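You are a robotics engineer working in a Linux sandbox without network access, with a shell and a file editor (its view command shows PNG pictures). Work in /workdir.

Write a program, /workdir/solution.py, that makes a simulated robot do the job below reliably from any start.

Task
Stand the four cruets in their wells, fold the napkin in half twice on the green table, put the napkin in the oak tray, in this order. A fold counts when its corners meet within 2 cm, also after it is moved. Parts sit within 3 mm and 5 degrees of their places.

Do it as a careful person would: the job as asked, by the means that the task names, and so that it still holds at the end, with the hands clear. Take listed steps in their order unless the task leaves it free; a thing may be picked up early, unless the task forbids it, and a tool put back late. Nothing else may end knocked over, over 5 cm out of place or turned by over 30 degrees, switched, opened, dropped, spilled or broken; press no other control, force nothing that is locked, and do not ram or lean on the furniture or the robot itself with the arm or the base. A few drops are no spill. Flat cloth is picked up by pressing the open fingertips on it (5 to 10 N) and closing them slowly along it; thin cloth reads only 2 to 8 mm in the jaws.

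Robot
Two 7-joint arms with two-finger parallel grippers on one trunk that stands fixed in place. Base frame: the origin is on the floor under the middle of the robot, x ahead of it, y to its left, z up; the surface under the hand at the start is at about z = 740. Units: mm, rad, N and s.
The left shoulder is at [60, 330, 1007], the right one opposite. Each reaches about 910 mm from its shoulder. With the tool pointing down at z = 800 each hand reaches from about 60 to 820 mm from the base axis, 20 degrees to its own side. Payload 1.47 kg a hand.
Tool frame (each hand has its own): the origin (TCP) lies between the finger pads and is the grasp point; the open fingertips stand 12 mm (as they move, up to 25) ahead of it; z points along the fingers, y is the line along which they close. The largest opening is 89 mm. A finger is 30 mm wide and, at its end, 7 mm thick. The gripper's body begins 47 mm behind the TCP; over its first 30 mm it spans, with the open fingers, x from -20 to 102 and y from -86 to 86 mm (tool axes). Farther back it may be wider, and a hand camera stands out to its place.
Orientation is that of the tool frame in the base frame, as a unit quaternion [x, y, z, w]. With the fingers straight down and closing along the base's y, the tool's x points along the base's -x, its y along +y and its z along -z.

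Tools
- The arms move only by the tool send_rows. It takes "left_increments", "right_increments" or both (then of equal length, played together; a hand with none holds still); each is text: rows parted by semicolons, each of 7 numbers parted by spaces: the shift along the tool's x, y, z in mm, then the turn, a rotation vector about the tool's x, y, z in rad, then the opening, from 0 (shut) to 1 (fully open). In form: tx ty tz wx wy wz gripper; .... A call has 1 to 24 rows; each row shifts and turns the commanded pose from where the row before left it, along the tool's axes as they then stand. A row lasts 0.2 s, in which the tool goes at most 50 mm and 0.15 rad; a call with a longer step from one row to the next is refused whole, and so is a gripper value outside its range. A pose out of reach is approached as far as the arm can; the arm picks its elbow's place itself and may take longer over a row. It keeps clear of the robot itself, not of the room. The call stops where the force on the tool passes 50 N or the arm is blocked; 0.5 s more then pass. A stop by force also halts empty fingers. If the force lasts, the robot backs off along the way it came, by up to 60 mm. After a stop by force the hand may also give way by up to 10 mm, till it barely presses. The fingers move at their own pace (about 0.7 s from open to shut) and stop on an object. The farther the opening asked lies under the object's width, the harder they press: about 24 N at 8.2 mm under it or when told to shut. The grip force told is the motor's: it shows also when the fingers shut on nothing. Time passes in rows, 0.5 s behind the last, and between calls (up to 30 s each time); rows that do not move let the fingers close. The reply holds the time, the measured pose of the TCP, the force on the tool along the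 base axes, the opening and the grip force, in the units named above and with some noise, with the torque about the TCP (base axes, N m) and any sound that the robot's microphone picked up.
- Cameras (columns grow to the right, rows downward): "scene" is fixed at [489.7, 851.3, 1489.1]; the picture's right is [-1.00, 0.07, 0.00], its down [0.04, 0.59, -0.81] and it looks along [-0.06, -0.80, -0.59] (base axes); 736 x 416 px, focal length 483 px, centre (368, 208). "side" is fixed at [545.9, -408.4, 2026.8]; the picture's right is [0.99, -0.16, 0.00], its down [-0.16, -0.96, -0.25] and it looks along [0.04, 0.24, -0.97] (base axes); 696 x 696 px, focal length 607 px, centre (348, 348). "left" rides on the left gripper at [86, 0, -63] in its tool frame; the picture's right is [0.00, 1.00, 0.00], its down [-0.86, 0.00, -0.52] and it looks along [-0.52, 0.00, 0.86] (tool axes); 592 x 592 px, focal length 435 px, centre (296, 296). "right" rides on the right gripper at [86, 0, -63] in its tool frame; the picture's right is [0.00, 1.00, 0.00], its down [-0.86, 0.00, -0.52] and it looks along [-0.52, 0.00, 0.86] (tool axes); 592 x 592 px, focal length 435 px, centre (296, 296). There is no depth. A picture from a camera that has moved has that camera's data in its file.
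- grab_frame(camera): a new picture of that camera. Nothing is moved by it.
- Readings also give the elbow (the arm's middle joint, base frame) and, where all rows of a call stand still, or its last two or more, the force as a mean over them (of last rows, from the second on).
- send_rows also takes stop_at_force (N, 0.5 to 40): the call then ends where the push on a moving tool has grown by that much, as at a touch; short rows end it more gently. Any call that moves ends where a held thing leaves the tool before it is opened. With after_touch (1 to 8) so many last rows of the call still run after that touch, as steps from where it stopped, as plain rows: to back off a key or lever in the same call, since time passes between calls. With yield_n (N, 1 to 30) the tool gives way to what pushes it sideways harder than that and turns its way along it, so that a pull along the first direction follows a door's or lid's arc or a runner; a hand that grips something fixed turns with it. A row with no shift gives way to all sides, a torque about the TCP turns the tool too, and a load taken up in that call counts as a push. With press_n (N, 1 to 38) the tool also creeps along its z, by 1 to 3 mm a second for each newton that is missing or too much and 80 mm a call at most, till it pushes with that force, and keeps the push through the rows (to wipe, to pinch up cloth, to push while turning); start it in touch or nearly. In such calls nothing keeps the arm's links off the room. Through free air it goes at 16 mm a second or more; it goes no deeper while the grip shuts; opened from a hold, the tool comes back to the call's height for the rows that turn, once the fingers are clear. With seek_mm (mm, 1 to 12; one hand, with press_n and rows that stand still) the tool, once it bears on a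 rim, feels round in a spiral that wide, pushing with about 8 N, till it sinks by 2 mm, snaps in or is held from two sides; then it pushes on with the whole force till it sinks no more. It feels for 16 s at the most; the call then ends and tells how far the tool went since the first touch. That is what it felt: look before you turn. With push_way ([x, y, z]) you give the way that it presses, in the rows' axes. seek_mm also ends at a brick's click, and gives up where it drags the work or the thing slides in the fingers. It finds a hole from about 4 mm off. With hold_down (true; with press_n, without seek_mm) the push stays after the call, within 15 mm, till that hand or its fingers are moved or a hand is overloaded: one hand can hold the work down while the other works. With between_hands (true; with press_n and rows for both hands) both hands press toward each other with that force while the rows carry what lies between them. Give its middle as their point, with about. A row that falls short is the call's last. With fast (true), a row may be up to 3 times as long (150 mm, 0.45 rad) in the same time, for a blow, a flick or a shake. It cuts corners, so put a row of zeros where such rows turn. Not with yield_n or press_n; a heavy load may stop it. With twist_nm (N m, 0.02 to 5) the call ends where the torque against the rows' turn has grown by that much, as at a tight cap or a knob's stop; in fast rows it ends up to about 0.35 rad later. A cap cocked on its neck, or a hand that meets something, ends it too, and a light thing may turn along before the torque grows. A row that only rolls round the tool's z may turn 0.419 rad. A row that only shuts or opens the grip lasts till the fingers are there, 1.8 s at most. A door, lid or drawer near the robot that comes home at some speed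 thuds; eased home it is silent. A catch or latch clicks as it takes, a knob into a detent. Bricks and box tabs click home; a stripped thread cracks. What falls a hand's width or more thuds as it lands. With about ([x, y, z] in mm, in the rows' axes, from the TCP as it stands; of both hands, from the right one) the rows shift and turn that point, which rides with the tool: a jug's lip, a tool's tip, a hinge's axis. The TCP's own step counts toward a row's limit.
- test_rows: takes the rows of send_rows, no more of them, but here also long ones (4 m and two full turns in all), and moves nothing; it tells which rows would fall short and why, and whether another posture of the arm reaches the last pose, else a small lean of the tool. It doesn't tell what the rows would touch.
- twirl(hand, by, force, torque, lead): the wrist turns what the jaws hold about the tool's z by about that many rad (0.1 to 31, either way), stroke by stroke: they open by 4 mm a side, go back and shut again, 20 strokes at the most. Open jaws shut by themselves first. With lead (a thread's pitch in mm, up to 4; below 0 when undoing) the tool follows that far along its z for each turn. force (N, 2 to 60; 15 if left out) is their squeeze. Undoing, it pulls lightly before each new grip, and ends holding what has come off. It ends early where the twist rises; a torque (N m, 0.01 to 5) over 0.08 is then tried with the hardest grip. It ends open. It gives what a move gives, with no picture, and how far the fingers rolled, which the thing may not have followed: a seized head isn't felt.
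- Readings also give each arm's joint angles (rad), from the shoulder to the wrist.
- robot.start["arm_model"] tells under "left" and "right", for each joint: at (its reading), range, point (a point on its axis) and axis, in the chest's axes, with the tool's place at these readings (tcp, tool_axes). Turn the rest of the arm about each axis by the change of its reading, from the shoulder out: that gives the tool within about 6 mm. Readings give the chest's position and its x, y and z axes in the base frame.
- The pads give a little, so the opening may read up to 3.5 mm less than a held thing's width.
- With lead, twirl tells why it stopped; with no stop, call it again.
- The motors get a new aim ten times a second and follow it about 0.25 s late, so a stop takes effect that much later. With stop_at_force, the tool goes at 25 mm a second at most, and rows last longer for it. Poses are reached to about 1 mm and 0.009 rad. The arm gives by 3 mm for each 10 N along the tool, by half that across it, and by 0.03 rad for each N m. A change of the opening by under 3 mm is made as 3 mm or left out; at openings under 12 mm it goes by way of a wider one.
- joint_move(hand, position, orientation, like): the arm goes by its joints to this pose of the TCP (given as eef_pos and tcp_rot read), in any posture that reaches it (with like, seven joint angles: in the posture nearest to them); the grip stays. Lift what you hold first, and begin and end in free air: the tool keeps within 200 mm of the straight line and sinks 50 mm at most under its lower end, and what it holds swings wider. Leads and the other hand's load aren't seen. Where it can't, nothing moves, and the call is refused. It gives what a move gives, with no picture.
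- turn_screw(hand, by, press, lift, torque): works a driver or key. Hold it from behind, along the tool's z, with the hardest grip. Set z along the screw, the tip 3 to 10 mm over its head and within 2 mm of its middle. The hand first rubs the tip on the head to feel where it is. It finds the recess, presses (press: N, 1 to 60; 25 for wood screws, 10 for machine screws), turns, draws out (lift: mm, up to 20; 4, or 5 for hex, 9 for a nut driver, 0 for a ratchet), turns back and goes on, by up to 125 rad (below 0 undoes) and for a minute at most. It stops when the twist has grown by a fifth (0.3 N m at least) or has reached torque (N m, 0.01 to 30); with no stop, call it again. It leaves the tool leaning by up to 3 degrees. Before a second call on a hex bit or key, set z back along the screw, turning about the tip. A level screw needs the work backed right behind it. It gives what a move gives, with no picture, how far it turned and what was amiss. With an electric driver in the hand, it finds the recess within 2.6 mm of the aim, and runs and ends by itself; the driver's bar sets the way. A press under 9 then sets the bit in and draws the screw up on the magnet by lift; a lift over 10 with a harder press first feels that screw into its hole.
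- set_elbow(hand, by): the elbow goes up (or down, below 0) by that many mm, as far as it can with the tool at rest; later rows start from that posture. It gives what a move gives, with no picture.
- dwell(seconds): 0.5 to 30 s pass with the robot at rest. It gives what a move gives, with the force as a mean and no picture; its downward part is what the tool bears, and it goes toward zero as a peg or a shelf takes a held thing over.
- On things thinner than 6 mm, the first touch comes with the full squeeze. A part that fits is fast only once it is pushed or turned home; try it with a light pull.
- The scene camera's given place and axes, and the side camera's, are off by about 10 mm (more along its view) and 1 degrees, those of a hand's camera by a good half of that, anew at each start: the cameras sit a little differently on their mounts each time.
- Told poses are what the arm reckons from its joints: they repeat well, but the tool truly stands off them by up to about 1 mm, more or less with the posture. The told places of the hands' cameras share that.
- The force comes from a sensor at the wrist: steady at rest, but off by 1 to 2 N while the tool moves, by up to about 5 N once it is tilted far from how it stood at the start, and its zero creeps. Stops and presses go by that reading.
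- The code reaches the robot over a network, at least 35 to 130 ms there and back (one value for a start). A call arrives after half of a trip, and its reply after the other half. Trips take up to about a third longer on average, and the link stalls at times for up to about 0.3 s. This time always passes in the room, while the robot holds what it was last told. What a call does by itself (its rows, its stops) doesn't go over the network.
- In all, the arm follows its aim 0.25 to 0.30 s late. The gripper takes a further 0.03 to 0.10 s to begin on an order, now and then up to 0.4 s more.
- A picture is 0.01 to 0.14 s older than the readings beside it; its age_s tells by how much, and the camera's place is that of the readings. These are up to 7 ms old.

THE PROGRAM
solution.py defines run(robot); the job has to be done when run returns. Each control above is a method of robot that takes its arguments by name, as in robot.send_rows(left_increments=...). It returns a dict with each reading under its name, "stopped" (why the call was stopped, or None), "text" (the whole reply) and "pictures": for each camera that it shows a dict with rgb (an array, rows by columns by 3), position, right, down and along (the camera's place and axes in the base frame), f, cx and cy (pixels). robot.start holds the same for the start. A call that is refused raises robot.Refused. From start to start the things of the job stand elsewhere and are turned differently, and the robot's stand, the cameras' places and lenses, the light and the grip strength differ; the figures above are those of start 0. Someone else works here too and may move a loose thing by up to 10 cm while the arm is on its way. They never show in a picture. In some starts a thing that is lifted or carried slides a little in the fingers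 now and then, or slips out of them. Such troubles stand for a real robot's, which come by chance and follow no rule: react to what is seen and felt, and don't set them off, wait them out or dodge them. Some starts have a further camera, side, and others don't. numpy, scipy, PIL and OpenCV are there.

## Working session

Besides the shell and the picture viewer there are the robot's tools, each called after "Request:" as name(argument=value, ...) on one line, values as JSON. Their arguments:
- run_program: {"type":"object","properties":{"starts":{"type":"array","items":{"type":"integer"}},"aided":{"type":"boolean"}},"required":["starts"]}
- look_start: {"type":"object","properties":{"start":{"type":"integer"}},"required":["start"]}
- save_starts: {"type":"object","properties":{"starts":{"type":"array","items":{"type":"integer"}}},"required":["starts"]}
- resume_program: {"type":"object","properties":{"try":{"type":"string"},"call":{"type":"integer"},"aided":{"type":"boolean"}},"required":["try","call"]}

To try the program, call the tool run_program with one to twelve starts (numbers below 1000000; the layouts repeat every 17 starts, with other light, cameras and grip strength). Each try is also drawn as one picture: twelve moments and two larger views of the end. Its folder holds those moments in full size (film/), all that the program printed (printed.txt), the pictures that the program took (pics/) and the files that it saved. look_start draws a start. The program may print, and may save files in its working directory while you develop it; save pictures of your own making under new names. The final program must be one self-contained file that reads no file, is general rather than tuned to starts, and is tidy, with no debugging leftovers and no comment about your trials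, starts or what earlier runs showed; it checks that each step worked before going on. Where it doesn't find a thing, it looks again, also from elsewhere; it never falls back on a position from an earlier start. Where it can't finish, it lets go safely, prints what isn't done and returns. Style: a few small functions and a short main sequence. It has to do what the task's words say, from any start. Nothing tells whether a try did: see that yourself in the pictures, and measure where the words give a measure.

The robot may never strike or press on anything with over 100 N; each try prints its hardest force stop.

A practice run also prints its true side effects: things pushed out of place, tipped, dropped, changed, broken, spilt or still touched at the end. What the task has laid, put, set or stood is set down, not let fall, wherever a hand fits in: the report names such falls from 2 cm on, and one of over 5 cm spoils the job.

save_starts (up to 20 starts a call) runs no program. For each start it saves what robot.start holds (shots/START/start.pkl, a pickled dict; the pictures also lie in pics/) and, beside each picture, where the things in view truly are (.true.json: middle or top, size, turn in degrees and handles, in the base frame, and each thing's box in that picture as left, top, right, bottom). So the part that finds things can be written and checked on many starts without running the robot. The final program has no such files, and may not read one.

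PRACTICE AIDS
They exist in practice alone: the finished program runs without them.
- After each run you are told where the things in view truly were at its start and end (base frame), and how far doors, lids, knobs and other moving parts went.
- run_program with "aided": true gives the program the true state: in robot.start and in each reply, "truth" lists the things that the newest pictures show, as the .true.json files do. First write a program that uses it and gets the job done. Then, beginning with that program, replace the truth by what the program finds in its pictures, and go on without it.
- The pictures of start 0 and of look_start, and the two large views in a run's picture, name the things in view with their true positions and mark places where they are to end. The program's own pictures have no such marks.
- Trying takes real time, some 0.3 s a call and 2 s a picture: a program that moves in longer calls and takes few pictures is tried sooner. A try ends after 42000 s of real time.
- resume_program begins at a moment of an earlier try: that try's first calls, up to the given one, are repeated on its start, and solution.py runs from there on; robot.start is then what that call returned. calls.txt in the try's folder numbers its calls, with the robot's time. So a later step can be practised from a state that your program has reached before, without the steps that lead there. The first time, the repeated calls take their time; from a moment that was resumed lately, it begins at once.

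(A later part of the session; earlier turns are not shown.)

```bash
cd /workdir && cat dev/lib.py dev/e7.py dev/e8.py
```

```text
import numpy as np, time, pickle, cv2
from scipy.spatial.transform import Rotation as Rot
_out=open('log.txt','w')
_print=print
def print(*a): _print(*a,file=_out,flush=True)
np.set_printoptions(precision=1,suppress=True,linewidth=200)
TABLE=740.0; GAP=88.9
def down(yaw=0.0, lean=0.0, toward=0.0):
    """fingers down, turned by yaw; fingertips leaning by lean towards the heading toward"""
    t=np.radians(toward); ax=np.array([np.sin(t),-np.cos(t),0])
    return Rot.from_rotvec(ax*np.radians(lean))*Rot.from_euler('z',yaw,degrees=True)*Rot.from_quat([0,1,0,0])
def tip(gap): return 12+np.sqrt(55**2-(35.465-(GAP-gap)/2)**2)-42.04
def unit(deg): return np.array([np.cos(np.radians(deg)),np.sin(np.radians(deg)),0])
UP=np.array([0,0,1.0])
class Bot:
    def __init__(s,robot):
        s.robot=robot; s.r=dict(robot.start); s.g={h:min(1,s.r[h+'_finger_gap']/GAP) for h in('left','right')}; s.n=0; s.t0=time.time()
        for h in s.g:
            if s.r[h+'_grasp_force']>5: s.g[h]=0
        s.truth=s.r.get('truth')
    def pose(s,h): return np.array(s.r[h+'_eef_pos'],float), Rot.from_quat(s.r[h+'_tcp_rot'])
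    def took(s,r):
        s.r.update(r); s.n+=1
        ex=[l for l in r['text'].split('\n') if not l.startswith(('left_','right_','chest','time_s','head pan')) and 'joints allow' not in l and 'stops so far' not in l]
        if ex: print('  #',s.n,r.get('time_s'),ex)
        return r.get('stopped')
    def play(s,paths,**kw):
        """paths: hand -> list of (p,R,g)"""
        n=len(next(iter(paths.values())))
        prev={h:s.pose(h) for h in paths}
        for i in range(0,n,24):
            args={}
            for h,path in paths.items():
                p0,R0=prev[h]; rows=[]
                for p,R,g in path[i:i+24]:
                    rows.append(' '.join('%.4f'%v for v in [*R0.inv().apply(p-p0),*(R0.inv()*R).as_rotvec(),g])); p0,R0=p,R; s.g[h]=g
                prev[h]=(p0,R0); args[h+'_increments']=';'.join(rows)
            st=s.took(s.robot.send_rows(**args,**kw))
            if st: return st
    def go(s,goals,step=40,turn=0.13,**kw):
        """goals: hand -> (p,R,g) ; None keeps"""
        G={}; n=1
        for h,(p,R,g) in goals.items():
            p0,R0=s.pose(h); p=p0 if p is None else np.array(p,float); R=R0 if R is None else R; g=s.g[h] if g is None else g/GAP
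            G[h]=(p0,R0,p,(R*R0.inv()).as_rotvec(),g)
            n=int(max(n,np.ceil(np.linalg.norm(p-p0)/step),np.ceil((R*R0.inv()).magnitude()/turn)))
        return s.play({h:[(p0+(p-p0)*k/n,Rot.from_rotvec(rv*k/n)*R0,g) for k in range(1,n+1)] for h,(p0,R0,p,rv,g) in G.items()},**kw)
    def grip(s,hands,gaps,**kw):
        return s.play({h:[(*s.pose(h),g/GAP) for g in gaps] for h in hands},**kw)
    def jm(s,h,p,R,like):
        return s.took(s.robot.joint_move(hand=h,position=[float(v) for v in p],orientation=[float(v) for v in R.as_quat()],like=[float(v) for v in like]))
    def snap(s,*cams):
        out=[]
        for c in cams:
            r=s.robot.grab_frame(camera=c); s.n+=1; s.truth=r.get('truth'); out.append(r['pictures'][c])
        return out
    def thing(s,name): return [t for t in s.truth if t['name']==name and 'centre' in t][0]
    def nap(s,tag=''):
        t=s.thing('napkin'); c=np.array(t['own_corners']); print('NAP',tag,'call',s.n,'t',s.r['time_s'],'real',round(time.time()-s.t0),c.astype(int).tolist(),'top',t['top_z'],'open',t.get('lies_open'),{k:v for k,v in t.items() if k not in('name','centre','corners','top_z','own_corners','lies_open','box')})
        return c
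    def say(s,tag,*hands):
        for h in hands: print(tag,h,'call',s.n,'t',s.r['time_s'],s.r[h+'_eef_pos'],'F',s.r[h+'_force'],'gap',s.r[h+'_finger_gap'],s.r[h+'_grasp_force'],'elb',[int(x) for x in s.r[h+'_elbow']],'q',[round(x,1) for x in s.r[h+'_joint angles']])
def posture(b,h,p,yaw,inward=0.9):
    sg=1 if h=='right' else -1
    az=sg*np.arctan2(p[1]+sg*330,p[0]-60)
    like=[az+inward,0.45,-inward,1.9,0.3,1.2,np.clip(az-np.pi-sg*np.radians(yaw),-3,3)]
    return b.jm(h,p,down(yaw),like)
def pinch(b,spots,op,force=6,steps=6):
    """spots: hand -> (point of inner pad on table, outward dir, R). inner finger stays"""
    def at(h,g,dz=0):
        p,o,R=spots[h]; q=p+o*g/2; q[2]=p[2]+tip(g)+dz; return q
    ops=op if isinstance(op,dict) else {h:op for h in spots}
    b.go({h:(at(h,ops[h],60),spots[h][2],ops[h]) for h in spots})
    b.go({h:(at(h,ops[h],3),spots[h][2],ops[h]) for h in spots},step=25)
    b.play({h:[(*b.pose(h),ops[h]/GAP)]*2 for h in spots},press_n=force); b.say('pressed',*spots)
    paths={}
    for h in spots:
        p0,R0=b.pose(h); gs=list(np.linspace(ops[h],0,steps+1)[1:])
        paths[h]=[(p0+at(h,g)-at(h,ops[h]),R0,g/GAP) for g in gs]; paths[h].append(paths[h][-1])
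    b.play(paths,press_n=force); b.say('closed',*spots)
def axes(FR,FL,NL,NR):
    u=(FR+FL-NL-NR); u[2]=0; u/=np.linalg.norm(u); v=np.cross(UP,u); return u,v,np.degrees(np.arctan2(u[1],u[0]))
def flat(p,z=TABLE): return np.array([p[0],p[1],z],float)
def startno():
    import os
    return int(os.getcwd().split('start')[-1].split('_')[0])
def variant(robot,table):
    k=robot.start['left_eef_pos']
    return table[min(table,key=lambda s:np.linalg.norm(np.array(KEY[s])-k))]
KEY= {0: [424.5, 184.6, 1060.1], 1: [486.9, 620.5, 1013.5], 2: [370.5, 277.6, 1073.3], 3: [343.3, 613.0, 1025.8], 4: [346.4, 181.6, 1116.2], 5: [365.0, 142.6, 1086.6], 6: [442.6, 298.4, 988.1], 7: [428.2, 175.2, 1012.8], 8: [458.5, 272.8, 1011.7], 9: [451.8, 311.0, 987.8], 10: [375.3, 111.0, 1068.7], 11: [471.7, 251.0, 984.7], 12: [412.5, 210.6, 1027.3], 13: [419.8, 194.7, 1017.1], 14: [484.6, 234.8, 1009.9], 15: [433.1, 163.5, 992.4], 16: [459.2, 308.2, 989.9]}
def pinch2(b,spots,op,force=6,steps=10,keep=0.0,deep=0):
    """spots: hand -> (centre on the table, R, shift of the centre while closing)"""
    def at(h,g,dz=0):
        p,R,sh=spots[h]; return p+sh*(1-g/op)+UP*(tip(g)+dz)
    b.go({h:(at(h,op,50),spots[h][1],op) for h in spots})
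    b.go({h:(at(h,op,3),spots[h][1],op) for h in spots},step=25)
    b.play({h:[(*b.pose(h),op/GAP)]*2 for h in spots},press_n=force); b.say('pressed',*spots)
    paths={}
    for h in spots:
        p0,R0=b.pose(h); gs=list(np.linspace(op,0,steps+1)[1:])
        paths[h]=[(p0+at(h,g)-at(h,op)+R0.apply([0.15*(-1)**i,0,0]),R0,g/GAP) for i,g in enumerate(gs+[0])]
    b.play(paths,press_n=force); b.say('closed',*spots)
def laypath(end,head,yaw,hang,lean,lean0=0,endz=10,n=14):
    """fingertip path ending over `end`, moving along heading head"""
    d=unit(head); out=[]
    for t in np.linspace(0,1,n+1):
        z=np.interp(t,[0,0.25,0.9,1],[hang+10,hang-18,endz+4,endz]); x=np.interp(t,[0,0.25,0.9,1],[0,50,hang+25,hang+40])-(hang+40)
        R=down(yaw,lean0+(lean-lean0)*t,head+180)
        out.append((end+d*x+UP*z-R.apply([0,0,25]),R,0))
    return out
def spread(c):
    return 'pairs R %.0f L %.0f all %.0f'%(np.linalg.norm(c[0]-c[3]),np.linalg.norm(c[1]-c[2]),max(np.linalg.norm(p-q) for p in c for q in c))
def laypath2(end,head,yaw,lean,hang=156,endz=10,n=12):
    d=unit(head); out=[]
    for t in np.linspace(0,1,n+1):
        z=np.interp(t,[0,0.4,0.92,1],[hang+6,hang-16,endz+5,endz]); x=np.interp(t,[0,0.4,0.92,1],[-235,-135,-14,0])
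        R=down(yaw,lean*max(0,t-0.3)/0.7,head+180)
        out.append((end+d*x+UP*z-R.apply([0,0,25]),R,0))
    return out
def lay(b,ends,head,Y,lean):
    paths={h:laypath2(ends[h],head,Y[h],lean) for h in ends}
    b.go({h:(paths[h][0][0]+UP*14,paths[h][0][1],None) for h in ends},step=30); b.say('start',*ends)
    b.play(paths); b.say('laid',*ends)
    b.go({h:(b.pose(h)[0]+UP*3,None,24) for h in ends})
    if lean<15: b.go({h:(b.pose(h)[0]+unit(head)*30+UP*3,None,None) for h in ends},step=10)
    b.go({h:(b.pose(h)[0]+UP*60+unit(head)*35,None,None) for h in ends},step=30)
def run(robot):
    k=startno()//17-60
    V=dict(w2=136,force=[10,14][k//3%2],op2=[52,58,64][k%3],back=[4,9][k//6%2],lean2=[0,15][k%2],d3=[30,24][k//2%2],out3=20,lean1=25)
    print(V)
    b=Bot(robot); FR,FL,NL,NR=b.nap('start'); u,v,a=axes(FR,FL,NL,NR); tray=[np.array(t['top'])+[36,0,0] for t in b.truth if t['name']=='oak tray' and 'top' in t][0]
    posture(b,'right',[480,-150,950],-90,0); posture(b,'left',[480,200,950],90,0.0)
    Y={'left':90,'right':-90}
    P={'left':flat((FL+NL)/2-v*24),'right':flat((FR+NR)/2+v*24)}
    pinch2(b,{h:(P[h],down(a+Y[h]),0*UP) for h in P},46); b.nap('pinched')
    w=np.linalg.norm(P['left']-P['right'])+4
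    b.go({h:(b.pose(h)[0]+UP*176,None,None) for h in P},step=30)
    end=np.array([570,10,TABLE])
    lay(b,{h:end+unit(Y[h])*w/2 for h in P},0,Y,V['lean1'])
    b.go({'left':([480,330,950],down(90),None),'right':([400,10,980],down(0),None)})
    b.snap('right'); c=b.nap('fold1'); print('RES1',spread(c))
    if max(np.linalg.norm(c[0]-c[3]),np.linalg.norm(c[1]-c[2]))>30: return
    Rr,Ll=(c[0]+c[3])/2,(c[1]+c[2])/2; v=flat(Ll-Rr,0); v/=np.linalg.norm(v); u=np.cross(v,UP); a=np.degrees(np.arctan2(u[1],u[0]))
    p=flat((Rr+Ll)/2+u*83)+UP*2
    P={'left':p+u*V['w2']/2,'right':p-u*V['w2']/2}; Y={'left':180,'right':0}
    b.jm('right',P['right']+UP*130,down(a),[0.1,0.2,0.7,2.05,-0.15,0.93,-2.25])
    b.jm('left',P['left']+[30,150,160],down(a+180),[-0.4,1.1,1.55,1.6,-1.15,1.5,1.2]); b.say('posture',*P)
    b.go({'left':(P['left']+UP*130,None,None)})
    pinch2(b,{h:(P[h],down(a+Y[h]),0*UP) for h in P},V['op2'],force=V['force']); firm(b,P,V['back']); b.snap('right'); b.nap('pinched2')
    b.go({h:(b.pose(h)[0]+UP*176,None,None) for h in P},step=30); b.say('up',*P); b.snap('right'); b.nap('up2')
    end=np.array([p[0],-30,TABLE])
    lay(b,{h:end+unit(Y[h]+180)*(V['w2']+2)/2 for h in P},-90,Y,V['lean2'])
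    b.go({'left':([560,330,950],down(180),None),'right':([400,-60,950],down(0),None)})
    b.jm('right',[p[0]+10,50,930],down(-180),[1.5,0.73,-1.12,1.54,0.67,1.3,0.3])
    pic=b.snap('right')[0]; c=b.nap('fold2'); print('RES2',spread(c))
    if max(np.linalg.norm(p-q) for p in c for q in c)>40: return
    pts=blue_points(pic,746); mid=c[:,0].mean()+83
    crease=np.percentile(pts[abs(pts[:,0]-mid)<20,1],0.3)+(c[:,1].max()-np.percentile(pts[pts[:,0]<mid-50,1],99.7))
    print('crease',crease,'len',c[:,1].mean()-crease)
    op=V['d3']+V['out3']; h='right'
    pinch2(b,{h:(np.array([mid,crease+V['d3']-op/2,TABLE+4]),down(-180),unit(90)*op/2)},op,force=V['force']); firm(b,[h],V['back']); b.snap('right'); b.nap('pinched3')
    p0=b.pose(h)[0]; gx=tray[0]-36; rim=tray[1]+120
    for q in ([p0[0],p0[1]-10,790],[gx,min(p0[1]-30,rim+70),830],[gx,rim-60,830],[gx,tray[1]-62,790]): b.go({h:(q,None,None)},step=20); b.say('drag',h)
    b.snap('right'); b.nap('laid3')
    b.go({h:(b.pose(h)[0]+unit(-90)*10,None,30)},step=5)
    b.go({h:(b.pose(h)[0]+unit(-90)*15+UP*40,None,None)},step=10)
    b.go({h:([gx+20,tray[1],930],None,GAP)},step=30)
    b.say('drag',h); b.snap('right'); c=b.nap('tray'); print('RES3',spread(c),c.mean(0)-[gx,tray[1],0])
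def blue_points(pic,z):
    im=pic['rgb'].astype(float); m=(im[...,2]>im[...,1]*1.08)&(im[...,2]>im[...,0]*1.25)&(im[...,2]>60)
    n,lab,st,_=cv2.connectedComponentsWithStats(m.astype(np.uint8)); m=lab==1+np.argmax(st[1:,4])
    vv,uu=np.nonzero(m); d=np.outer((uu-pic['cx'])/pic['f'],pic['right'])+np.outer((vv-pic['cy'])/pic['f'],pic['down'])+pic['along']
    return pic['position']+d*((z-pic['position'][2])/d[:,2])[:,None]

def firm(b,hands,back):
    for i in range(4):
        weak=[h for h in hands if b.r[h+'_grasp_force']<15]
        if not weak: return
        b.play({h:[(*b.pose(h),g/GAP) for g in (b.r[h+'_finger_gap']+back,0,0)] for h in weak}); b.say('closed',*weak)
def laypath2(end,head,yaw,lean,hang=156,endz=10,n=12):
    d=unit(head); out=[]
    for t in np.linspace(0,1,n+1):
        z=np.interp(t,[0,0.4,0.92,1],[hang+6,hang-16,endz+5,endz]); x=np.interp(t,[0,0.4,0.92,1],[-235,-135,-14,0])
        R=down(yaw,lean*max(0,t-0.3)/0.7,head+180)
        out.append((end+d*x+UP*z-R.apply([0,0,25]),R,0))
    return out
def lay(b,ends,head,Y,lean):
    paths={h:laypath2(ends[h],head,Y[h],lean) for h in ends}
    b.go({h:(paths[h][0][0]+UP*14,paths[h][0][1],None) for h in ends},step=30); b.say('start',*ends)
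    b.play(paths); b.say('laid',*ends)
    b.go({h:(b.pose(h)[0]+UP*3,None,24) for h in ends})
    if lean<15: b.go({h:(b.pose(h)[0]+unit(head)*30+UP*3,None,None) for h in ends},step=10)
    b.go({h:(b.pose(h)[0]+UP*60+unit(head)*35,None,None) for h in ends},step=30)
def run(robot):
    k=startno()//17-80
    V=dict(w2=134,steps=[1,3,9][k%3],force=[14,19][k//3%2],op2=[50,55][k//6%2],back=5,lean2=15,d3=30,out3=20,lean1=25)
    print(V)
    b=Bot(robot); FR,FL,NL,NR=b.nap('start'); u,v,a=axes(FR,FL,NL,NR); tray=[np.array(t['top'])+[36,0,0] for t in b.truth if t['name']=='oak tray' and 'top' in t][0]
    posture(b,'right',[480,-150,950],-90,0); posture(b,'left',[480,200,950],90,0.0)
    Y={'left':90,'right':-90}
    P={'left':flat((FL+NL)/2-v*24),'right':flat((FR+NR)/2+v*24)}
    pinch2(b,{h:(P[h],down(a+Y[h]),0*UP) for h in P},46); b.nap('pinched')
    w=np.linalg.norm(P['left']-P['right'])+4
    b.go({h:(b.pose(h)[0]+UP*176,None,None) for h in P},step=30)
    end=np.array([570,10,TABLE])
    lay(b,{h:end+unit(Y[h])*w/2 for h in P},0,Y,V['lean1'])
    b.go({'left':([480,330,950],down(90),None),'right':([400,10,980],down(0),None)})
    b.snap('right'); c=b.nap('fold1'); print('RES1',spread(c))
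    if max(np.linalg.norm(c[0]-c[3]),np.linalg.norm(c[1]-c[2]))>30: return
    Rr,Ll=(c[0]+c[3])/2,(c[1]+c[2])/2; v=flat(Ll-Rr,0); v/=np.linalg.norm(v); u=np.cross(v,UP); a=np.degrees(np.arctan2(u[1],u[0]))
    p=flat((Rr+Ll)/2+u*83)+UP*2
    P={'left':p+u*V['w2']/2,'right':p-u*V['w2']/2}; Y={'left':180,'right':0}
    b.jm('left',P['left']+[30,200,190],down(a+180),[-0.6,1.0,1.5,1.7,-1.05,1.5,0.9])
    b.jm('right',P['right']+UP*130,down(a),[0.1,0.2,0.7,2.05,-0.15,0.93,-2.25])
    b.go({'left':(P['left']+UP*130,None,None)})
    op=V['op2']; F=V['force']
    for i in range(6):
        b.go({h:(P[h]+UP*(tip(op)+14),down(a+Y[h]),op) for h in P},step=30); b.go({h:(P[h]+UP*(tip(op)+1),down(a+Y[h]),op) for h in P})
        if i: b.snap('right'); c=b.nap('flat')
        b.play({h:[(*b.pose(h),op/GAP)]*3 for h in P},press_n=F); t0=b.r['time_s']
        b.play({h:[(*b.pose(h),g/GAP) for g in np.linspace(op,0,V['steps']+1)[1:]] for h in P},press_n=F); t1=b.r['time_s']; g1=[b.r[h+'_finger_gap'] for h in P]
        firm(b,P,5); b.snap('right'); c2=b.nap('pinched2'); d=(c2-c)
        print('TRY dt %.0f'%(t1-t0),'gap',g1,[b.r[h+'_finger_gap'] for h in P],'dy',(d@v).round().astype(int)*[1,-1,-1,1],'dx',(d@u).round().astype(int),'top',b.thing('napkin')['top_z'],'before %.0f %.0f'%(np.linalg.norm(c[0]-c[1]),np.linalg.norm(c[2]-c[3])))
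        if i>=2 and min(b.r[h+'_finger_gap'] for h in P)>2.5 or i==3: break
        b.play({h:[(*b.pose(h),g/GAP) for g in (op/3,op*2/3,op)] for h in P},press_n=min(F,12))
    b.go({h:(b.pose(h)[0]+UP*176,None,None) for h in P},step=30); b.say('up',*P); b.snap('right'); b.nap('up2')
    end=np.array([p[0],-30,TABLE])
    lay(b,{h:end+unit(Y[h]+180)*(V['w2']+2)/2 for h in P},-90,Y,V['lean2'])
    b.go({'left':([560,330,950],down(180),None),'right':([400,-60,950],down(0),None)})
    b.jm('right',[p[0]+10,50,930],down(-180),[1.5,0.73,-1.12,1.54,0.67,1.3,0.3])
    pic=b.snap('right')[0]; c=b.nap('fold2'); print('RES2',spread(c))
    if max(np.linalg.norm(p-q) for p in c for q in c)>40: return
    pts=blue_points(pic,746); mid=c[:,0].mean()+83
    crease=np.percentile(pts[abs(pts[:,0]-mid)<20,1],0.3)+(c[:,1].max()-np.percentile(pts[pts[:,0]<mid-50,1],99.7))
    print('crease',crease,'len',c[:,1].mean()-crease)
    op=V['d3']+V['out3']; h='right'
    pinch2(b,{h:(np.array([mid,crease+V['d3']-op/2,TABLE+4]),down(-180),unit(90)*op/2)},op,force=12); firm(b,[h],V['back']); b.snap('right'); b.nap('pinched3')
    p0=b.pose(h)[0]; gx=tray[0]-36; rim=tray[1]+120
    for q in ([p0[0],p0[1]-10,790],[gx,min(p0[1]-30,rim+70),830],[gx,rim-60,830],[gx,tray[1]-62,790]): b.go({h:(q,None,None)},step=20); b.say('drag',h)
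    b.snap('right'); b.nap('laid3')
    b.go({h:(b.pose(h)[0]+unit(-90)*10,None,30)},step=5)
    b.go({h:(b.pose(h)[0]+unit(-90)*15+UP*40,None,None)},step=10)
    b.go({h:([gx+20,tray[1],930],None,GAP)},step=30)
    b.say('drag',h); b.snap('right'); c=b.nap('tray'); print('RES3',spread(c),c.mean(0)-[gx,tray[1],0])
def blue_points(pic,z):
    im=pic['rgb'].astype(float); m=(im[...,2]>im[...,1]*1.08)&(im[...,2]>im[...,0]*1.25)&(im[...,2]>60)
    n,lab,st,_=cv2.connectedComponentsWithStats(m.astype(np.uint8)); m=lab==1+np.argmax(st[1:,4])
    vv,uu=np.nonzero(m); d=np.outer((uu-pic['cx'])/pic['f'],pic['right'])+np.outer((vv-pic['cy'])/pic['f'],pic['down'])+pic['along']
    return pic['position']+d*((z-pic['position'][2])/d[:,2])[:,None]

def firm(b,hands,back):
    for i in range(4):
        weak=[h for h in hands if b.r[h+'_grasp_force']<15]
        if not weak: return
        b.play({h:[(*b.pose(h),g/GAP) for g in (b.r[h+'_finger_gap']+back,0,0)] for h in weak}); b.say('firm',*weak)
```

```bash
cd /workdir && cat dev/base.py dev/t_cal.py dev/t_hand.py dev/t_det.py dev/t_left.py tools/pics.py tools/mont.py tools/res.sh tools/lay.py; ls runs | tr '\n' ' '; ls v
```

```text
import sys,glob,pickle,time,os; sys.path[:0]=['/workdir/tools','/workdir/dev']
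exec(''.join(open(f).read() for f in sorted(glob.glob('/workdir/src/*.py'))))
from pics import pics
from wellfit import load
np.set_printoptions(precision=2,suppress=True,linewidth=200)
def V(m,mount=None):
    j=load(m['file']); j['position']=np.array(j['position'])
    if mount is None: mount=CAL.get(m['dir'].split('/')[-1]+('L' if m['hand']=='left' and m['tag']!='cruets' else '' if m['hand']=='right' else 'x'),np.zeros(6)).copy()
    return View(j,mount)
CAL=pickle.load(open('/workdir/v/mounts.pkl','rb')) if os.path.exists('/workdir/v/mounts.pkl') else {}
def tru(m,name,key='centre'):
    t=[t for t in m['truth'] if t['name']==name and key in t]; return t[0] if t else None
exec(open('/workdir/dev/base.py').read())
for d in sorted(glob.glob('/workdir/runs/012_*')):
    run=d.split('/')[-1]; mount=np.zeros(6); m0=pics(run,'tray')[0]; t0=time.time(); tray=spot_tray(V(m0,mount)); t1=time.time()
    tr=np.r_[tru(m0,'oak tray')['centre'][:2],0]
    ms=pics(run,'cal'); t=fit_tray([V(m,mount) for m in ms],tray); CAL[run]=mount.copy(); t2=time.time()
    m1=pics(run,'tray')[1]; e=spot_tray(V(m1,mount))
    m3=np.zeros(6); t3=fit_tray([V(ms[i],m3) for i in (0,1,2,4)],tray)
    print(run[-4:],tray-tr,t-tr,mount,'|',t3-t,m3-mount,'%.1f %.1f'%(t1-t0,t2-t1),'end',None if e is None else e-np.r_[tru(m1,'oak tray')['centre'][:2],0])
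pickle.dump(CAL,open('/workdir/v/mounts.pkl','wb'))
exec(open('/workdir/dev/base.py').read())
E=[]
for d in sorted(glob.glob('/workdir/runs/012_*')):
    run=d.split('/')[-1]; line=[]
    for c in CRUETS:
        h=pics(run,'held '+c.name,'right')[0]; a=pics(run,'above '+c.name)[0]; pl=pics(run,'placed '+c.name)[0]
        if a['gap']<5 or tru(a,c.name)['tilt']>4: continue
        f=fit_foot(V(h),c,at(h['pos'],TABLE),[3,3,.01]); off=Rot.from_quat(h['rot']).inv().apply(f-h['pos'])
        v=V(a); f0=a['pos']+Rot.from_quat(a['rot']).apply(off); f2=fit_sunk(v,c,f0)
        tr=np.r_[tru(a,'oak tray')['centre'][:2],0]; t=fit_well(v,tr+[3,-4,0],c)
        tf=np.array(tru(a,c.name)['centre'])-UP*(c.height+.5)/2
        if t is None: line.append('NONE'); continue
        e=(well_of(t,c)-f2)-(well_of(tr,c)-tf); E.append(e)
        feet=grid(at(well_of(t,c),FLOOR),14,1.).reshape(-1,3); s=outlined(V(pl),c,feet); p=feet[s.argmax()]
        line.append('%s %s %.2f%s'%(c.name[:3],e.round(1),s.max(),None if p is None else (p-well_of(t,c))[:2].round(0)))
    print(run[-4:],*line)
print(np.mean(E,0),np.std(E,0))
exec(open('/workdir/dev/base.py').read())
run=sys.argv[1]
def test(m,c,centre,half):
    v=V(m); t=tru(m,c.name); feet=grid(at(centre,TABLE),half,3.).reshape(-1,3); s=likeness(v,c,feet)
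    if t is None: return np.nan,s.max(),np.nan,np.nan
    p=at(t['centre'],TABLE); near=norm(feet-p,axis=1)<22
    f=feet[s.argmax()]; f,q=fit([v],lambda _,x:silhouette(v,c,x),f,np.array([5,5,.01]))
    return s[near].max(),s[~near].max(),norm(f-p),q
for c in CRUETS:
    t0=time.time(); R=np.array([test(m,c,[520,230],330) for m in pics(run,'cruets')]); print(c.name,'survey %.1f'%((time.time()-t0)/len(R))); print(R.T)
    for tag in ('over ','round '):
      for h in ('left','right'):
        R=np.array([test(m,c,m['pos'],130) for m in pics(run,tag+c.name,h)]); print('  ',tag,h,'true min',np.sort(R[:,0])[:3],'false',np.sort(R[:,1])[-3:],'err',np.sort(R[:,2])[-3:],'q',np.sort(R[:,3])[:2])
exec(open('/workdir/dev/base.py').read())
# offline left calibration against the truth
for d in sorted(glob.glob('/workdir/runs/012_*')):
    run=d.split('/')[-1]; mount=np.zeros(6); S=[]
    for m in pics(run,'over','left'):
        c=[c for c in CRUETS if c.name in m['tag']][0]; v=V(m,mount); p=at(tru(m,c.name)['centre'],TABLE)
        feet=grid(p,18,2.).reshape(-1,3); f=feet[likeness(v,c,feet).argmax()]
        f,q=fit([v],lambda _,x:silhouette(v,c,x),f,np.array([9,9,9]),(8,6,4,3,2)); S.append((p-f)@v.told.T)
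    CAL[run+'L']=np.r_[np.median(S,0),0,0,0]; print(run,np.array(S).round(1).tolist())
pickle.dump(CAL,open('/workdir/v/mounts.pkl','wb'))
import json,glob,sys
def pics(run,tag,hand=None):
    out=[]
    for d in sorted(glob.glob(f'/workdir/runs/{run}')):
        try: M=json.load(open(d+'/meta.json'))
        except Exception: continue
        F={h:sorted(glob.glob(f'{d}/pics/*_{h}.png'),key=lambda f:int(f.split('/')[-1].split('_')[0]))[1:] for h in('left','right','scene')}
        for m in M:
            if not F[m['hand']]: continue
            m['file']=F[m['hand']].pop(0); m['dir']=d
            if m['tag'].startswith(tag) and hand in(None,m['hand']): out.append(m)
    return out
if __name__=='__main__':
    print(' '.join(m['file'].replace('/workdir/','') for m in pics(*sys.argv[1:])))
import sys,cv2,numpy as np
out=sys.argv[1]; cols=int(sys.argv[2]); w=int(sys.argv[3]); fs=sys.argv[4:]
ims=[]
for f in fs:
    im=cv2.imread(f)
    if im is None: continue
    im=cv2.resize(im,(w,int(im.shape[0]*w/im.shape[1])),interpolation=cv2.INTER_AREA if w<im.shape[1] else cv2.INTER_CUBIC)
    cv2.putText(im,f[-28:],(4,14),0,0.45,(0,255,255),1)
    ims.append(im)
h=max(i.shape[0] for i in ims)
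ims=[np.pad(i,((0,h-i.shape[0]),(0,0),(0,0))) for i in ims]
while len(ims)%cols: ims.append(np.zeros_like(ims[0]))
cv2.imwrite(out,np.vstack([np.hstack(ims[i:i+cols]) for i in range(0,len(ims),cols)]))
#!/bin/bash
for d in $(ls -d runs/$1_* | sort -t t -k3 -n); do echo "== ${d#*start} $(head -1 $d/log.txt | tr -d "'{}:," | cut -c1-${2:-45})"; grep -E "TRY" $d/log.txt | cut -c4-150; grep -E "RES[23]|  #" $d/log.txt | cut -c1-120 | tr '\n' ';'; echo; done
import json,pickle,sys,glob,numpy as np
def things(s):
    th={}
    for f in glob.glob(f'/workdir/shots/{s}/pics/*.true.json'):
        for t in json.load(open(f))['things']:
            th[t['name']+('T' if 'top' in t else '')]=t
    return th
if __name__=='__main__':
  for s in range(17):
    d=pickle.load(open(f'shots/{s}/start.pkl','rb')); th=things(s)
    g=lambda n:[int(round(x)) for x in th[n]['centre'][:2]] if n in th else None
    print(s,'side' in d['pictures'],'tray',g('oak tray'),'nap',g('napkin'),[[int(x) for x in c[:2]] for c in th['napkin']['own_corners']],'S',g('salt shaker'),'P',g('pepper shaker'),'V',g('vinegar cruet'),'O',g('oil cruet'),'L',[int(x) for x in d['left_eef_pos']],'R',[int(x) for x in d['right_eef_pos']])
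002_start0 003_start0 004_start0 005_start0 005_start1 005_start14 006_start0 006_start1 006_start11 006_start14 007_start0 007_start102 007_start119 007_start136 007_start153 007_start17 007_start170 007_start187 007_start34 007_start51 007_start68 007_start85 008_start348 008_start366 008_start388 008_start393 008_start416 008_start434 008_start456 008_start461 008_start484 008_start502 008_start524 008_start529 009_start688 009_start706 009_start728 009_start733 009_start756 009_start774 009_start796 009_start801 009_start824 009_start842 009_start864 009_start869 010_start1028 010_start1046 010_start1068 010_start1073 010_start1096 010_start1114 010_start1136 010_start1141 010_start1164 010_start1182 010_start1204 010_start1209 011_start1368 011_start1386 011_start1408 011_start1413 011_start1436 011_start1454 011_start1476 011_start1481 011_start1504 011_start1522 011_start1544 011_start1549 012_start1700 012_start1701 012_start1702 012_start1703 012_start1704 012_start1705 012_start1706 012_start1707 012_start1709 012_start1710 012_start1712 012_start1716 a.png
b.png
c.png
cal.pkl
mounts.pkl
scenes.png
```

```bash
cd /workdir && python3 tools/lay.py; cat runs/012_start1712/log.txt | head -80 | cut -c1-220; ls runs/012_start1712 runs/012_start1712/pics | head -40
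```

```text
0 True tray [510, -430] nap [531, -85] [[723, -226], [671, 106], [339, 54], [387, -273]] S [670, 241] P [401, 217] V [487, 240] O [587, 194] L [424, 184, 1060] R [425, -182, 1077]
1 True tray [460, -480] nap [467, -134] [[650, -287], [619, 48], [284, 17], [312, -313]] S [371, 152] P [664, 115] V [674, 187] O [439, 161] L [486, 620, 1013] R [390, -248, 1088]
2 True tray [410, -280] nap [445, 82] [[636, -60], [586, 272], [254, 222], [300, -106]] S [296, 328] P [296, 390] V [480, 376] O [706, 302] L [370, 277, 1073] R [461, -26, 988]
3 True tray [510, -380] nap [494, -27] [[690, -162], [627, 168], [298, 106], [356, -219]] S [350, 285] P [638, 226] V [701, 211] O [471, 261] L [343, 613, 1025] R [433, -162, 998]
4 True tray [560, -330] nap [563, 6] [[766, -120], [689, 204], [362, 130], [434, -193]] S [575, 254] P [456, 369] V [428, 229] O [605, 356] L [346, 181, 1116] R [444, -129, 1049]
5 True tray [410, -380] nap [445, -18] [[636, -160], [586, 173], [254, 122], [300, -205]] S [573, 268] P [443, 366] V [382, 187] O [310, 232] L [365, 142, 1086] R [429, -171, 1016]
6 True tray [410, -330] nap [408, 55] [[592, -96], [558, 238], [224, 204], [254, -125]] S [663, 227] P [487, 255] V [361, 366] O [251, 401] L [442, 298, 988] R [443, -134, 1039]
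7 True tray None nap [595, -68] [[786, -210], [736, 123], [404, 72], [450, -255]] S [503, 254] P [486, 147] V [672, 227] O [411, 114] L [428, 175, 1012] R [365, -140, 1092]
8 True tray [410, -330] nap [428, 4] [[613, -146], [577, 188], [243, 152], [275, -177]] S [315, 330] P [484, 406] V [437, 273] O [549, 379] L [458, 272, 1011] R [448, -116, 1006]
9 True tray [460, -330] nap [447, 63] [[642, -74], [583, 257], [253, 198], [307, -129]] S [593, 268] P [343, 316] V [490, 387] O [766, 340] L [451, 311, 987] R [441, -140, 997]
10 True tray [410, -480] nap [410, -77] [[610, -204], [540, 114], [213, 50], [278, -273]] S [468, 98] P [372, 79] V [440, 207] O [516, 232] L [375, 111, 1068] R [405, -222, 1079]
11 True tray [510, -330] nap [518, 11] [[707, -134], [661, 199], [329, 154], [370, -175]] S [424, 228] P [724, 218] V [520, 232] O [714, 292] L [471, 251, 984] R [443, -133, 1004]
12 True tray [560, -380] nap [595, -18] [[786, -160], [736, 173], [404, 122], [450, -205]] S [403, 198] P [772, 210] V [435, 279] O [553, 280] L [412, 210, 1027] R [421, -190, 1074]
13 True tray [410, -380] nap [417, -29] [[605, -175], [562, 158], [229, 115], [268, -213]] S [390, 163] P [387, 339] V [342, 250] O [699, 331] L [419, 194, 1017] R [439, -145, 1001]
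14 True tray [510, -330] nap [521, 6] [[701, -150], [675, 186], [341, 160], [363, -170]] S [550, 281] P [653, 342] V [408, 330] O [737, 279] L [484, 234, 1009] R [454, -89, 1026]
15 True tray [410, -380] nap [419, -33] [[617, -167], [552, 164], [223, 98], [283, -227]] S [736, 235] P [496, 252] V [276, 271] O [433, 206] L [433, 163, 992] R [421, -191, 1078]
16 True tray [560, -330] nap [578, 68] [[768, -73], [723, 249], [390, 204], [432, -116]] S [389, 217] P [458, 300] V [601, 383] O [683, 265] L [459, 308, 989] R [453, -90, 1013]
survey right call 1 t 3.5 [484.9, -230.4, 1079.5] F [-0.6, 0.1, 0.0] gap 88.8 0.1 elb [61, -267, 1298] q [-0.8, -0.3, 0.9, 1.9, 0.2, 1.4, -1.5]
survey left call 3 t 6.2 [500.3, 59.2, 1119.8] F [-0.3, -0.1, 0.3] gap 88.8 0.0 elb [143, 278, 1288] q [0.5, 0.2, 0.0, 1.4, -0.0, 1.6, -1.0]
cal right call 7 t 11.6 [680.5, -350.2, 930.1] F [-0.1, 0.0, 0.5] gap 88.8 0.2 elb [274, -221, 1183] q [0.7, 0.8, -1.1, 1.4, 0.8, 1.4, -2.0]
cal right call 9 t 14.8 [649.5, -380.2, 930.0] F [-0.1, 0.1, 0.2] gap 88.8 0.0 elb [265, -192, 1171] q [0.8, 0.9, -1.4, 1.5, 0.9, 1.4, -0.6]
cal right call 11 t 17.7 [680.3, -410.7, 929.9] F [-0.5, 0.1, 0.1] gap 88.8 0.0 elb [305, -217, 1133] q [0.6, 1.1, -1.5, 1.3, 1.1, 1.6, 0.8]
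cal right call 13 t 19.2 [679.7, -348.6, 840.4] F [-0.2, 0.1, 0.0] gap 88.8 0.0 elb [293, -172, 1102] q [0.8, 1.2, -1.4, 1.4, 1.2, 1.4, 0.8]
cal right call 16 t 25.2 [680.2, -379.9, 839.5] F [-0.2, 0.0, 0.1] gap 88.8 0.0 elb [294, -213, 1149] q [0.6, 1.0, -1.1, 1.5, 0.9, 1.2, -2.1]
cal right call 18 t 26.7 [679.3, -280.4, 900.7] F [-0.2, -0.3, 0.4] gap 88.8 0.0 elb [264, -186, 1168] q [0.8, 0.9, -1.1, 1.4, 0.8, 1.4, -1.9]
hover -90 right call 19 t 29.0 [402.9, 198.7, 930.7] F [-0.3, -0.1, 0.0] gap 88.8 0.0 elb [129, -128, 1213] q [1.4, 0.6, -0.5, 1.3, 0.3, 1.3, -0.8]
gripped right call 25 t 36.4 [403.5, 198.6, 790.3] F [0.1, 0.2, 0.3] gap 27.5 27.9 elb [138, -97, 1176] q [1.3, 0.8, -0.5, 1.5, 0.4, 1.0, -0.8]
salt shaker [404.0, 198.0, 771.0] 0
carried 40 right call 28 t 41.2 [610.4, -229.5, 829.8] F [-0.3, 0.5, -0.3] gap 27.5 28.4 elb [221, -224, 1234] q [0.7, 0.6, -0.6, 1.8, 0.4, 0.9, -1.7]
beside right call 29 t 42.2 [609.5, -283.4, 830.7] F [-0.3, 0.3, -0.2] gap 27.5 27.5 elb [224, -241, 1239] q [0.7, 0.5, -0.7, 1.9, 0.4, 0.9, -1.8]
salt shaker [610.0, -284.0, 811.0] 0
above right call 32 t 44.7 [680.0, -283.7, 892.9] F [-0.2, -0.2, -0.6] gap 27.5 28.1 elb [262, -245, 1209] q [0.5, 0.7, -0.6, 1.4, 0.4, 1.2, -1.7]
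salt shaker [680.0, -284.0, 873.0] 0
  # 37 49.7 ["stopped in row 11 (right hand): the force on the tool changed by as much as was asked; the commanded pose now lies on the row's line, as far along as the tool got"]
inserted right call 37 t 49.7 [680.6, -284.4, 798.3] F [-0.1, 0.2, 0.1] gap 27.5 27.8 elb [284, -237, 1179] q [0.5, 0.8, -0.6, 1.5, 0.5, 1.0, -1.8]
left it right call 39 t 51.9 [680.0, -284.6, 869.5] F [-0.4, 0.0, 0.0] gap 44.5 0.1 elb [266, -245, 1203] q [0.5, 0.7, -0.6, 1.5, 0.4, 1.1, -1.7]
PLACED salt shaker [120.  96.  39.] 0 tray [560.0, -380.0, 752.0] -90.0
away right call 41 t 53.1 [659.7, -248.9, 910.7] F [0.1, 0.4, 0.3] gap 44.5 0.1 elb [240, -236, 1225] q [0.6, 0.6, -0.7, 1.5, 0.4, 1.2, -1.7]
hover 170 left call 42 t 56.4 [771.9, 209.8, 929.9] F [0.2, -0.3, -0.1] gap 88.8 0.2 elb [278, 292, 1206] q [0.2, 0.7, -0.0, 1.3, 0.0, 0.8, -0.0]
gripped left call 48 t 63.8 [772.3, 209.9, 790.5] F [0.2, 0.2, 0.2] gap 33.5 28.0 elb [311, 285, 1160] q [0.2, 0.9, -0.0, 1.4, 0.0, 0.5, 0.0]
pepper shaker [773.0, 210.0, 773.0] 0
carried 25 left call 51 t 67.6 [519.4, 171.8, 816.1] F [-0.2, 0.1, -0.7] gap 33.5 28.2 elb [195, 370, 1269] q [-0.6, 0.4, 0.8, 2.3, 0.2, 0.6, -1.5]
pepper shaker [519.0, 171.0, 798.0] 0
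  # 54 70.3 ["stopped in row 5 (left hand): the force on the tool changed by as much as was asked; the commanded pose now lies on the row's line, as far along as the tool got"]
set left call 54 t 70.3 [520.5, 170.2, 790.6] F [-0.2, 0.0, 0.4] gap 33.5 28.2 elb [213, 374, 1257] q [-0.5, 0.4, 0.7, 2.3, 0.1, 0.5, -1.5]
pepper shaker [521.0, 170.0, 773.0] 0
hover -90 right call 59 t 77.1 [519.7, 171.5, 929.2] F [-0.2, 0.3, 0.5] gap 44.5 0.0 elb [199, -107, 1149] q [1.1, 0.9, -0.7, 0.9, 0.5, 1.5, -0.9]
gripped right call 65 t 84.2 [521.1, 169.9, 790.2] F [-0.5, 0.2, 0.2] gap 33.5 27.7 elb [191, -87, 1116] q [1.2, 1.0, -0.6, 1.1, 0.6, 1.2, -1.0]
pepper shaker [521.0, 170.0, 773.0] 0
carried 40 right call 68 t 88.6 [611.2, -228.6, 831.4] F [-0.7, 0.6, -0.5] gap 33.5 27.7 elb [217, -201, 1224] q [0.9, 0.6, -0.8, 1.8, 0.5, 0.9, -1.7]
beside right call 69 t 90.2 [610.3, -341.0, 830.9] F [-0.1, 0.2, -0.5] gap 33.5 28.1 elb [234, -230, 1227] q [0.7, 0.6, -0.9, 1.9, 0.6, 0.9, -2.0]
pepper shaker [610.0, -341.0, 814.0] 1
above right call 72 t 92.8 [680.4, -339.2, 893.2] F [-0.6, 0.0, -0.6] gap 33.5 28.2 elb [269, -246, 1201] q [0.5, 0.7, -0.8, 1.4, 0.5, 1.2, -1.9]
pepper shaker [680.0, -339.0, 876.0] 0
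  # 77 97.5 ["stopped in row 11 (right hand): the force on the tool changed by as much as was asked; the commanded pose now lies on the row's line, as far along as the tool got"]
inserted right call 77 t 97.5 [680.0, -338.9, 798.0] F [0.0, 0.3, 0.1] gap 33.5 27.8 elb [290, -233, 1169] q [0.5, 0.9, -0.7, 1.5, 0.6, 1.0, -1.9]
left it right call 79 t 99.7 [679.4, -339.1, 873.2] F [-0.4, 0.1, 0.2] gap 49.5 0.2 elb [272, -243, 1197] q [0.5, 0.7, -0.8, 1.5, 0.5, 1.2, -1.9]
PLACED pepper shaker [120.  41.  41.] 0 tray [560.0, -380.0, 752.0] -90.0
away right call 81 t 101.2 [660.2, -249.9, 910.7] F [-0.2, 0.3, 0.3] gap 49.5 0.1 elb [239, -217, 1216] q [0.7, 0.7, -0.8, 1.5, 0.5, 1.2, -1.7]
hover 60 left call 82 t 103.6 [435.0, 279.6, 930.5] F [-0.1, -0.2, -0.2] gap 57.5 0.0 elb [35, 334, 1303] q [0.1, -0.3, -0.0, 2.4, -0.0, 1.0, -2.0]
gripped left call 88 t 112.6 [435.3, 278.7, 790.2] F [0.1, -0.2, 0.5] gap 40.8 27.5 elb [127, 320, 1296] q [0.1, 0.1, -0.0, 2.6, -0.0, 0.5, -2.0]
vinegar cruet [435.0, 280.0, 786.0] 0
carried 25 left call 91 t 115.1 [420.3, 249.2, 815.2] F [0.0, -0.3, -1.3] gap 40.8 27.6 elb [95, 321, 1302] q [0.2, -0.1, 0.0, 2.6, 0.0, 0.6, -1.4]
vinegar cruet [420.0, 250.0, 811.0] 0
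  # 94 117.8 ["stopped in row 5 (left hand): the force on the tool changed by as much as was asked; the commanded pose now lies on the row's line, as far along as the tool got"]
set left call 94 t 117.8 [420.3, 250.1, 789.8] F [-0.4, 0.1, 0.1] gap 40.8 27.4 elb [118, 317, 1298] q [0.2, 0.0, 0.0, 2.6, 0.0, 0.5, -1.4]
vinegar cruet [420.0, 251.0, 785.0] 0
hover -90 right call 99 t 125.7 [421.0, 250.5, 930.1] F [-0.4, 0.2, 0.2] gap 49.5 0.1 elb [157, -81, 1138] q [1.3, 1.0, -0.8, 0.8, 0.6, 1.5, -0.8]
gripped right call 105 t 134.7 [420.4, 250.9, 790.6] F [-0.4, 0.0, 0.1] gap 40.8 27.4 elb [138, -61, 1108] q [1.4, 1.1, -0.7, 1.1, 0.7, 1.2, -0.8]
vinegar cruet [421.0, 251.0, 786.0] 0
carried 40 right call 108 t 140.1 [609.6, -228.4, 831.1] F [-0.4, 0.8, -0.9] gap 40.8 27.5 elb [213, -181, 1214] q [1.0, 0.7, -0.9, 1.8, 0.7, 1.0, -1.8]
beside right call 109 t 141.9 [610.0, -399.8, 830.7] F [-0.4, 0.1, -0.9] gap 40.8 27.8 elb [249, -232, 1214] q [0.7, 0.7, -1.0, 1.8, 0.7, 1.0, -2.1]
vinegar cruet [610.0, -400.0, 826.0] 1
above right call 112 t 144.5 [680.5, -401.2, 893.9] F [-0.5, 0.3, -1.1] gap 40.8 27.3 elb [283, -256, 1189] q [0.5, 0.8, -0.9, 1.4, 0.6, 1.2, -2.0]
vinegar cruet [680.0, -401.0, 889.0] 0
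  # 117 149.3 ["stopped in row 11 (right hand): the force on the tool changed by as much as was asked; the commanded pose now lies on the row's line, as far along as the tool got"]
inserted right call 117 t 149.3 [681.0, -399.6, 798.5] F [-0.3, 0.0, 0.3] gap 40.8 28.0 elb [303, -248, 1158] q [0.5, 0.9, -0.8, 1.5, 0.7, 1.1, -2.1]
left it right call 119 t 151.5 [680.2, -399.7, 898.8] F [-0.7, 0.1, 0.1] gap 56.8 0.1 elb [279, -254, 1191] q [0.5, 0.8, -0.9, 1.4, 0.6, 1.2, -2.0]
PLACED vinegar cruet [121. -20.  53.] 0 tray [560.0, -380.0, 752.0] -90.0
away right call 121 t 153.2 [659.6, -250.3, 909.6] F [-0.6, 0.2, 0.0] gap 56.8 0.0 elb [238, -207, 1210] q [0.8, 0.7, -0.9, 1.5, 0.6, 1.2, -1.8]
hover 90 left call 122 t 154.8 [553.3, 278.7, 929.1] F [-0.4, -0.3, -0.1] gap 64.8 0.1 elb [147, 322, 1290] q [0.1, 0.1, 0.0, 2.0, -0.0, 1.0, -1.5]
  # 126 159.7 ["stopped in row 2 (left hand): the force on the tool changed by as much as was asked; the commanded pose now lies on the row's line, as far along as the tool got"]
gripped left call 128 t 161.4 [553.3, 280.1, 847.8] F [0.3, 0.2, 0.3] gap 0.0 23.0 elb [181, 320, 1278] q [0.1, 0.2, 0.0, 2.1, -0.0, 0.8, -1.5]
oil cruet [502.0, 287.0, 785.0] 0
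carried 25 left call 131 t 163.8 [480.2, 209.4, 873.1] F [-0.2, -0.2, -0.1] gap 0.0 23.0 elb [117, 314, 1299] q [0.2, 0.0, 0.1, 2.3, -0.0, 0.8, -1.3]
oil cruet [502.0, 287.0, 785.0] 0
set left call 134 t 166.3 [480.2, 210.2, 844.8] F [0.1, 0.2, 0.0] gap 0.0 22.9 elb [133, 311, 1295] q [0.2, 0.1, 0.1, 2.3, -0.0, 0.7, -1.3]
oil cruet [502.0, 287.0, 785.0] 0
hover 234 right call 139 t 173.2 [502.4, 287.1, 930.0] F [-0.1, -1.7, 0.7] gap 56.8 0.1 elb [149, -114, 1191] q [1.3, 0.7, -0.4, 1.4, 0.5, 0.5, -0.3]
gripped right call 145 t 180.8 [501.6, 287.4, 790.5] F [-0.2, -1.8, 0.9] gap 47.2 27.4 elb [172, -87, 1136] q [1.2, 0.9, -0.3, 1.4, 0.6, 0.3, -0.4]
oil cruet [502.0, 287.0, 786.0] 0
carried 40 right call 148 t 186.1 [610.8, -228.3, 830.8] F [-0.5, 0.4, -1.5] gap 47.2 27.9 elb [225, -254, 1242] q [0.5, 0.5, -0.4, 1.8, 0.2, 0.9, -1.6]
beside right call 149 t 188.2 [609.9, -468.0, 829.3] F [-0.6, 0.3, -1.1] gap 47.2 27.5 elb [249, -319, 1236] q [0.2, 0.5, -0.5, 1.8, 0.3, 0.9, -2.0]
oil cruet [610.0, -471.0, 826.0] 33
above right call 152 t 190.9 [680.7, -466.7, 894.6] F [-0.7, -0.1, -1.9] gap 47.2 28.0 elb [282, -331, 1205] q [0.1, 0.7, -0.5, 1.4, 0.3, 1.2, -2.0]
oil cruet [681.0, -469.0, 891.0] 33
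  # 157 194.8 ["stopped in row 6 (right hand): the force on the tool changed by as much as was asked; the commanded pose now lies on the row's line, as far along as the tool got"]
runs/012_start1712:
calls.txt
film
film.png
log.txt
meta.json
pics
printed.txt
solution.py

runs/012_start1712/pics:
000_left.json
000_left.png
000_right.json
000_right.png
000_scene.json
000_scene.png
000_side.json
000_side.png
002_right.json
002_right.png
005_left.json
005_left.png
006_scene.json
006_scene.png
010_right.json
010_right.png
012_right.json
012_right.png
015_right.json
015_right.png
017_right.json
017_right.png
021_right.json
021_right.png
025_right.json
025_right.png
029_right.json
029_right.png
032_right.json
```

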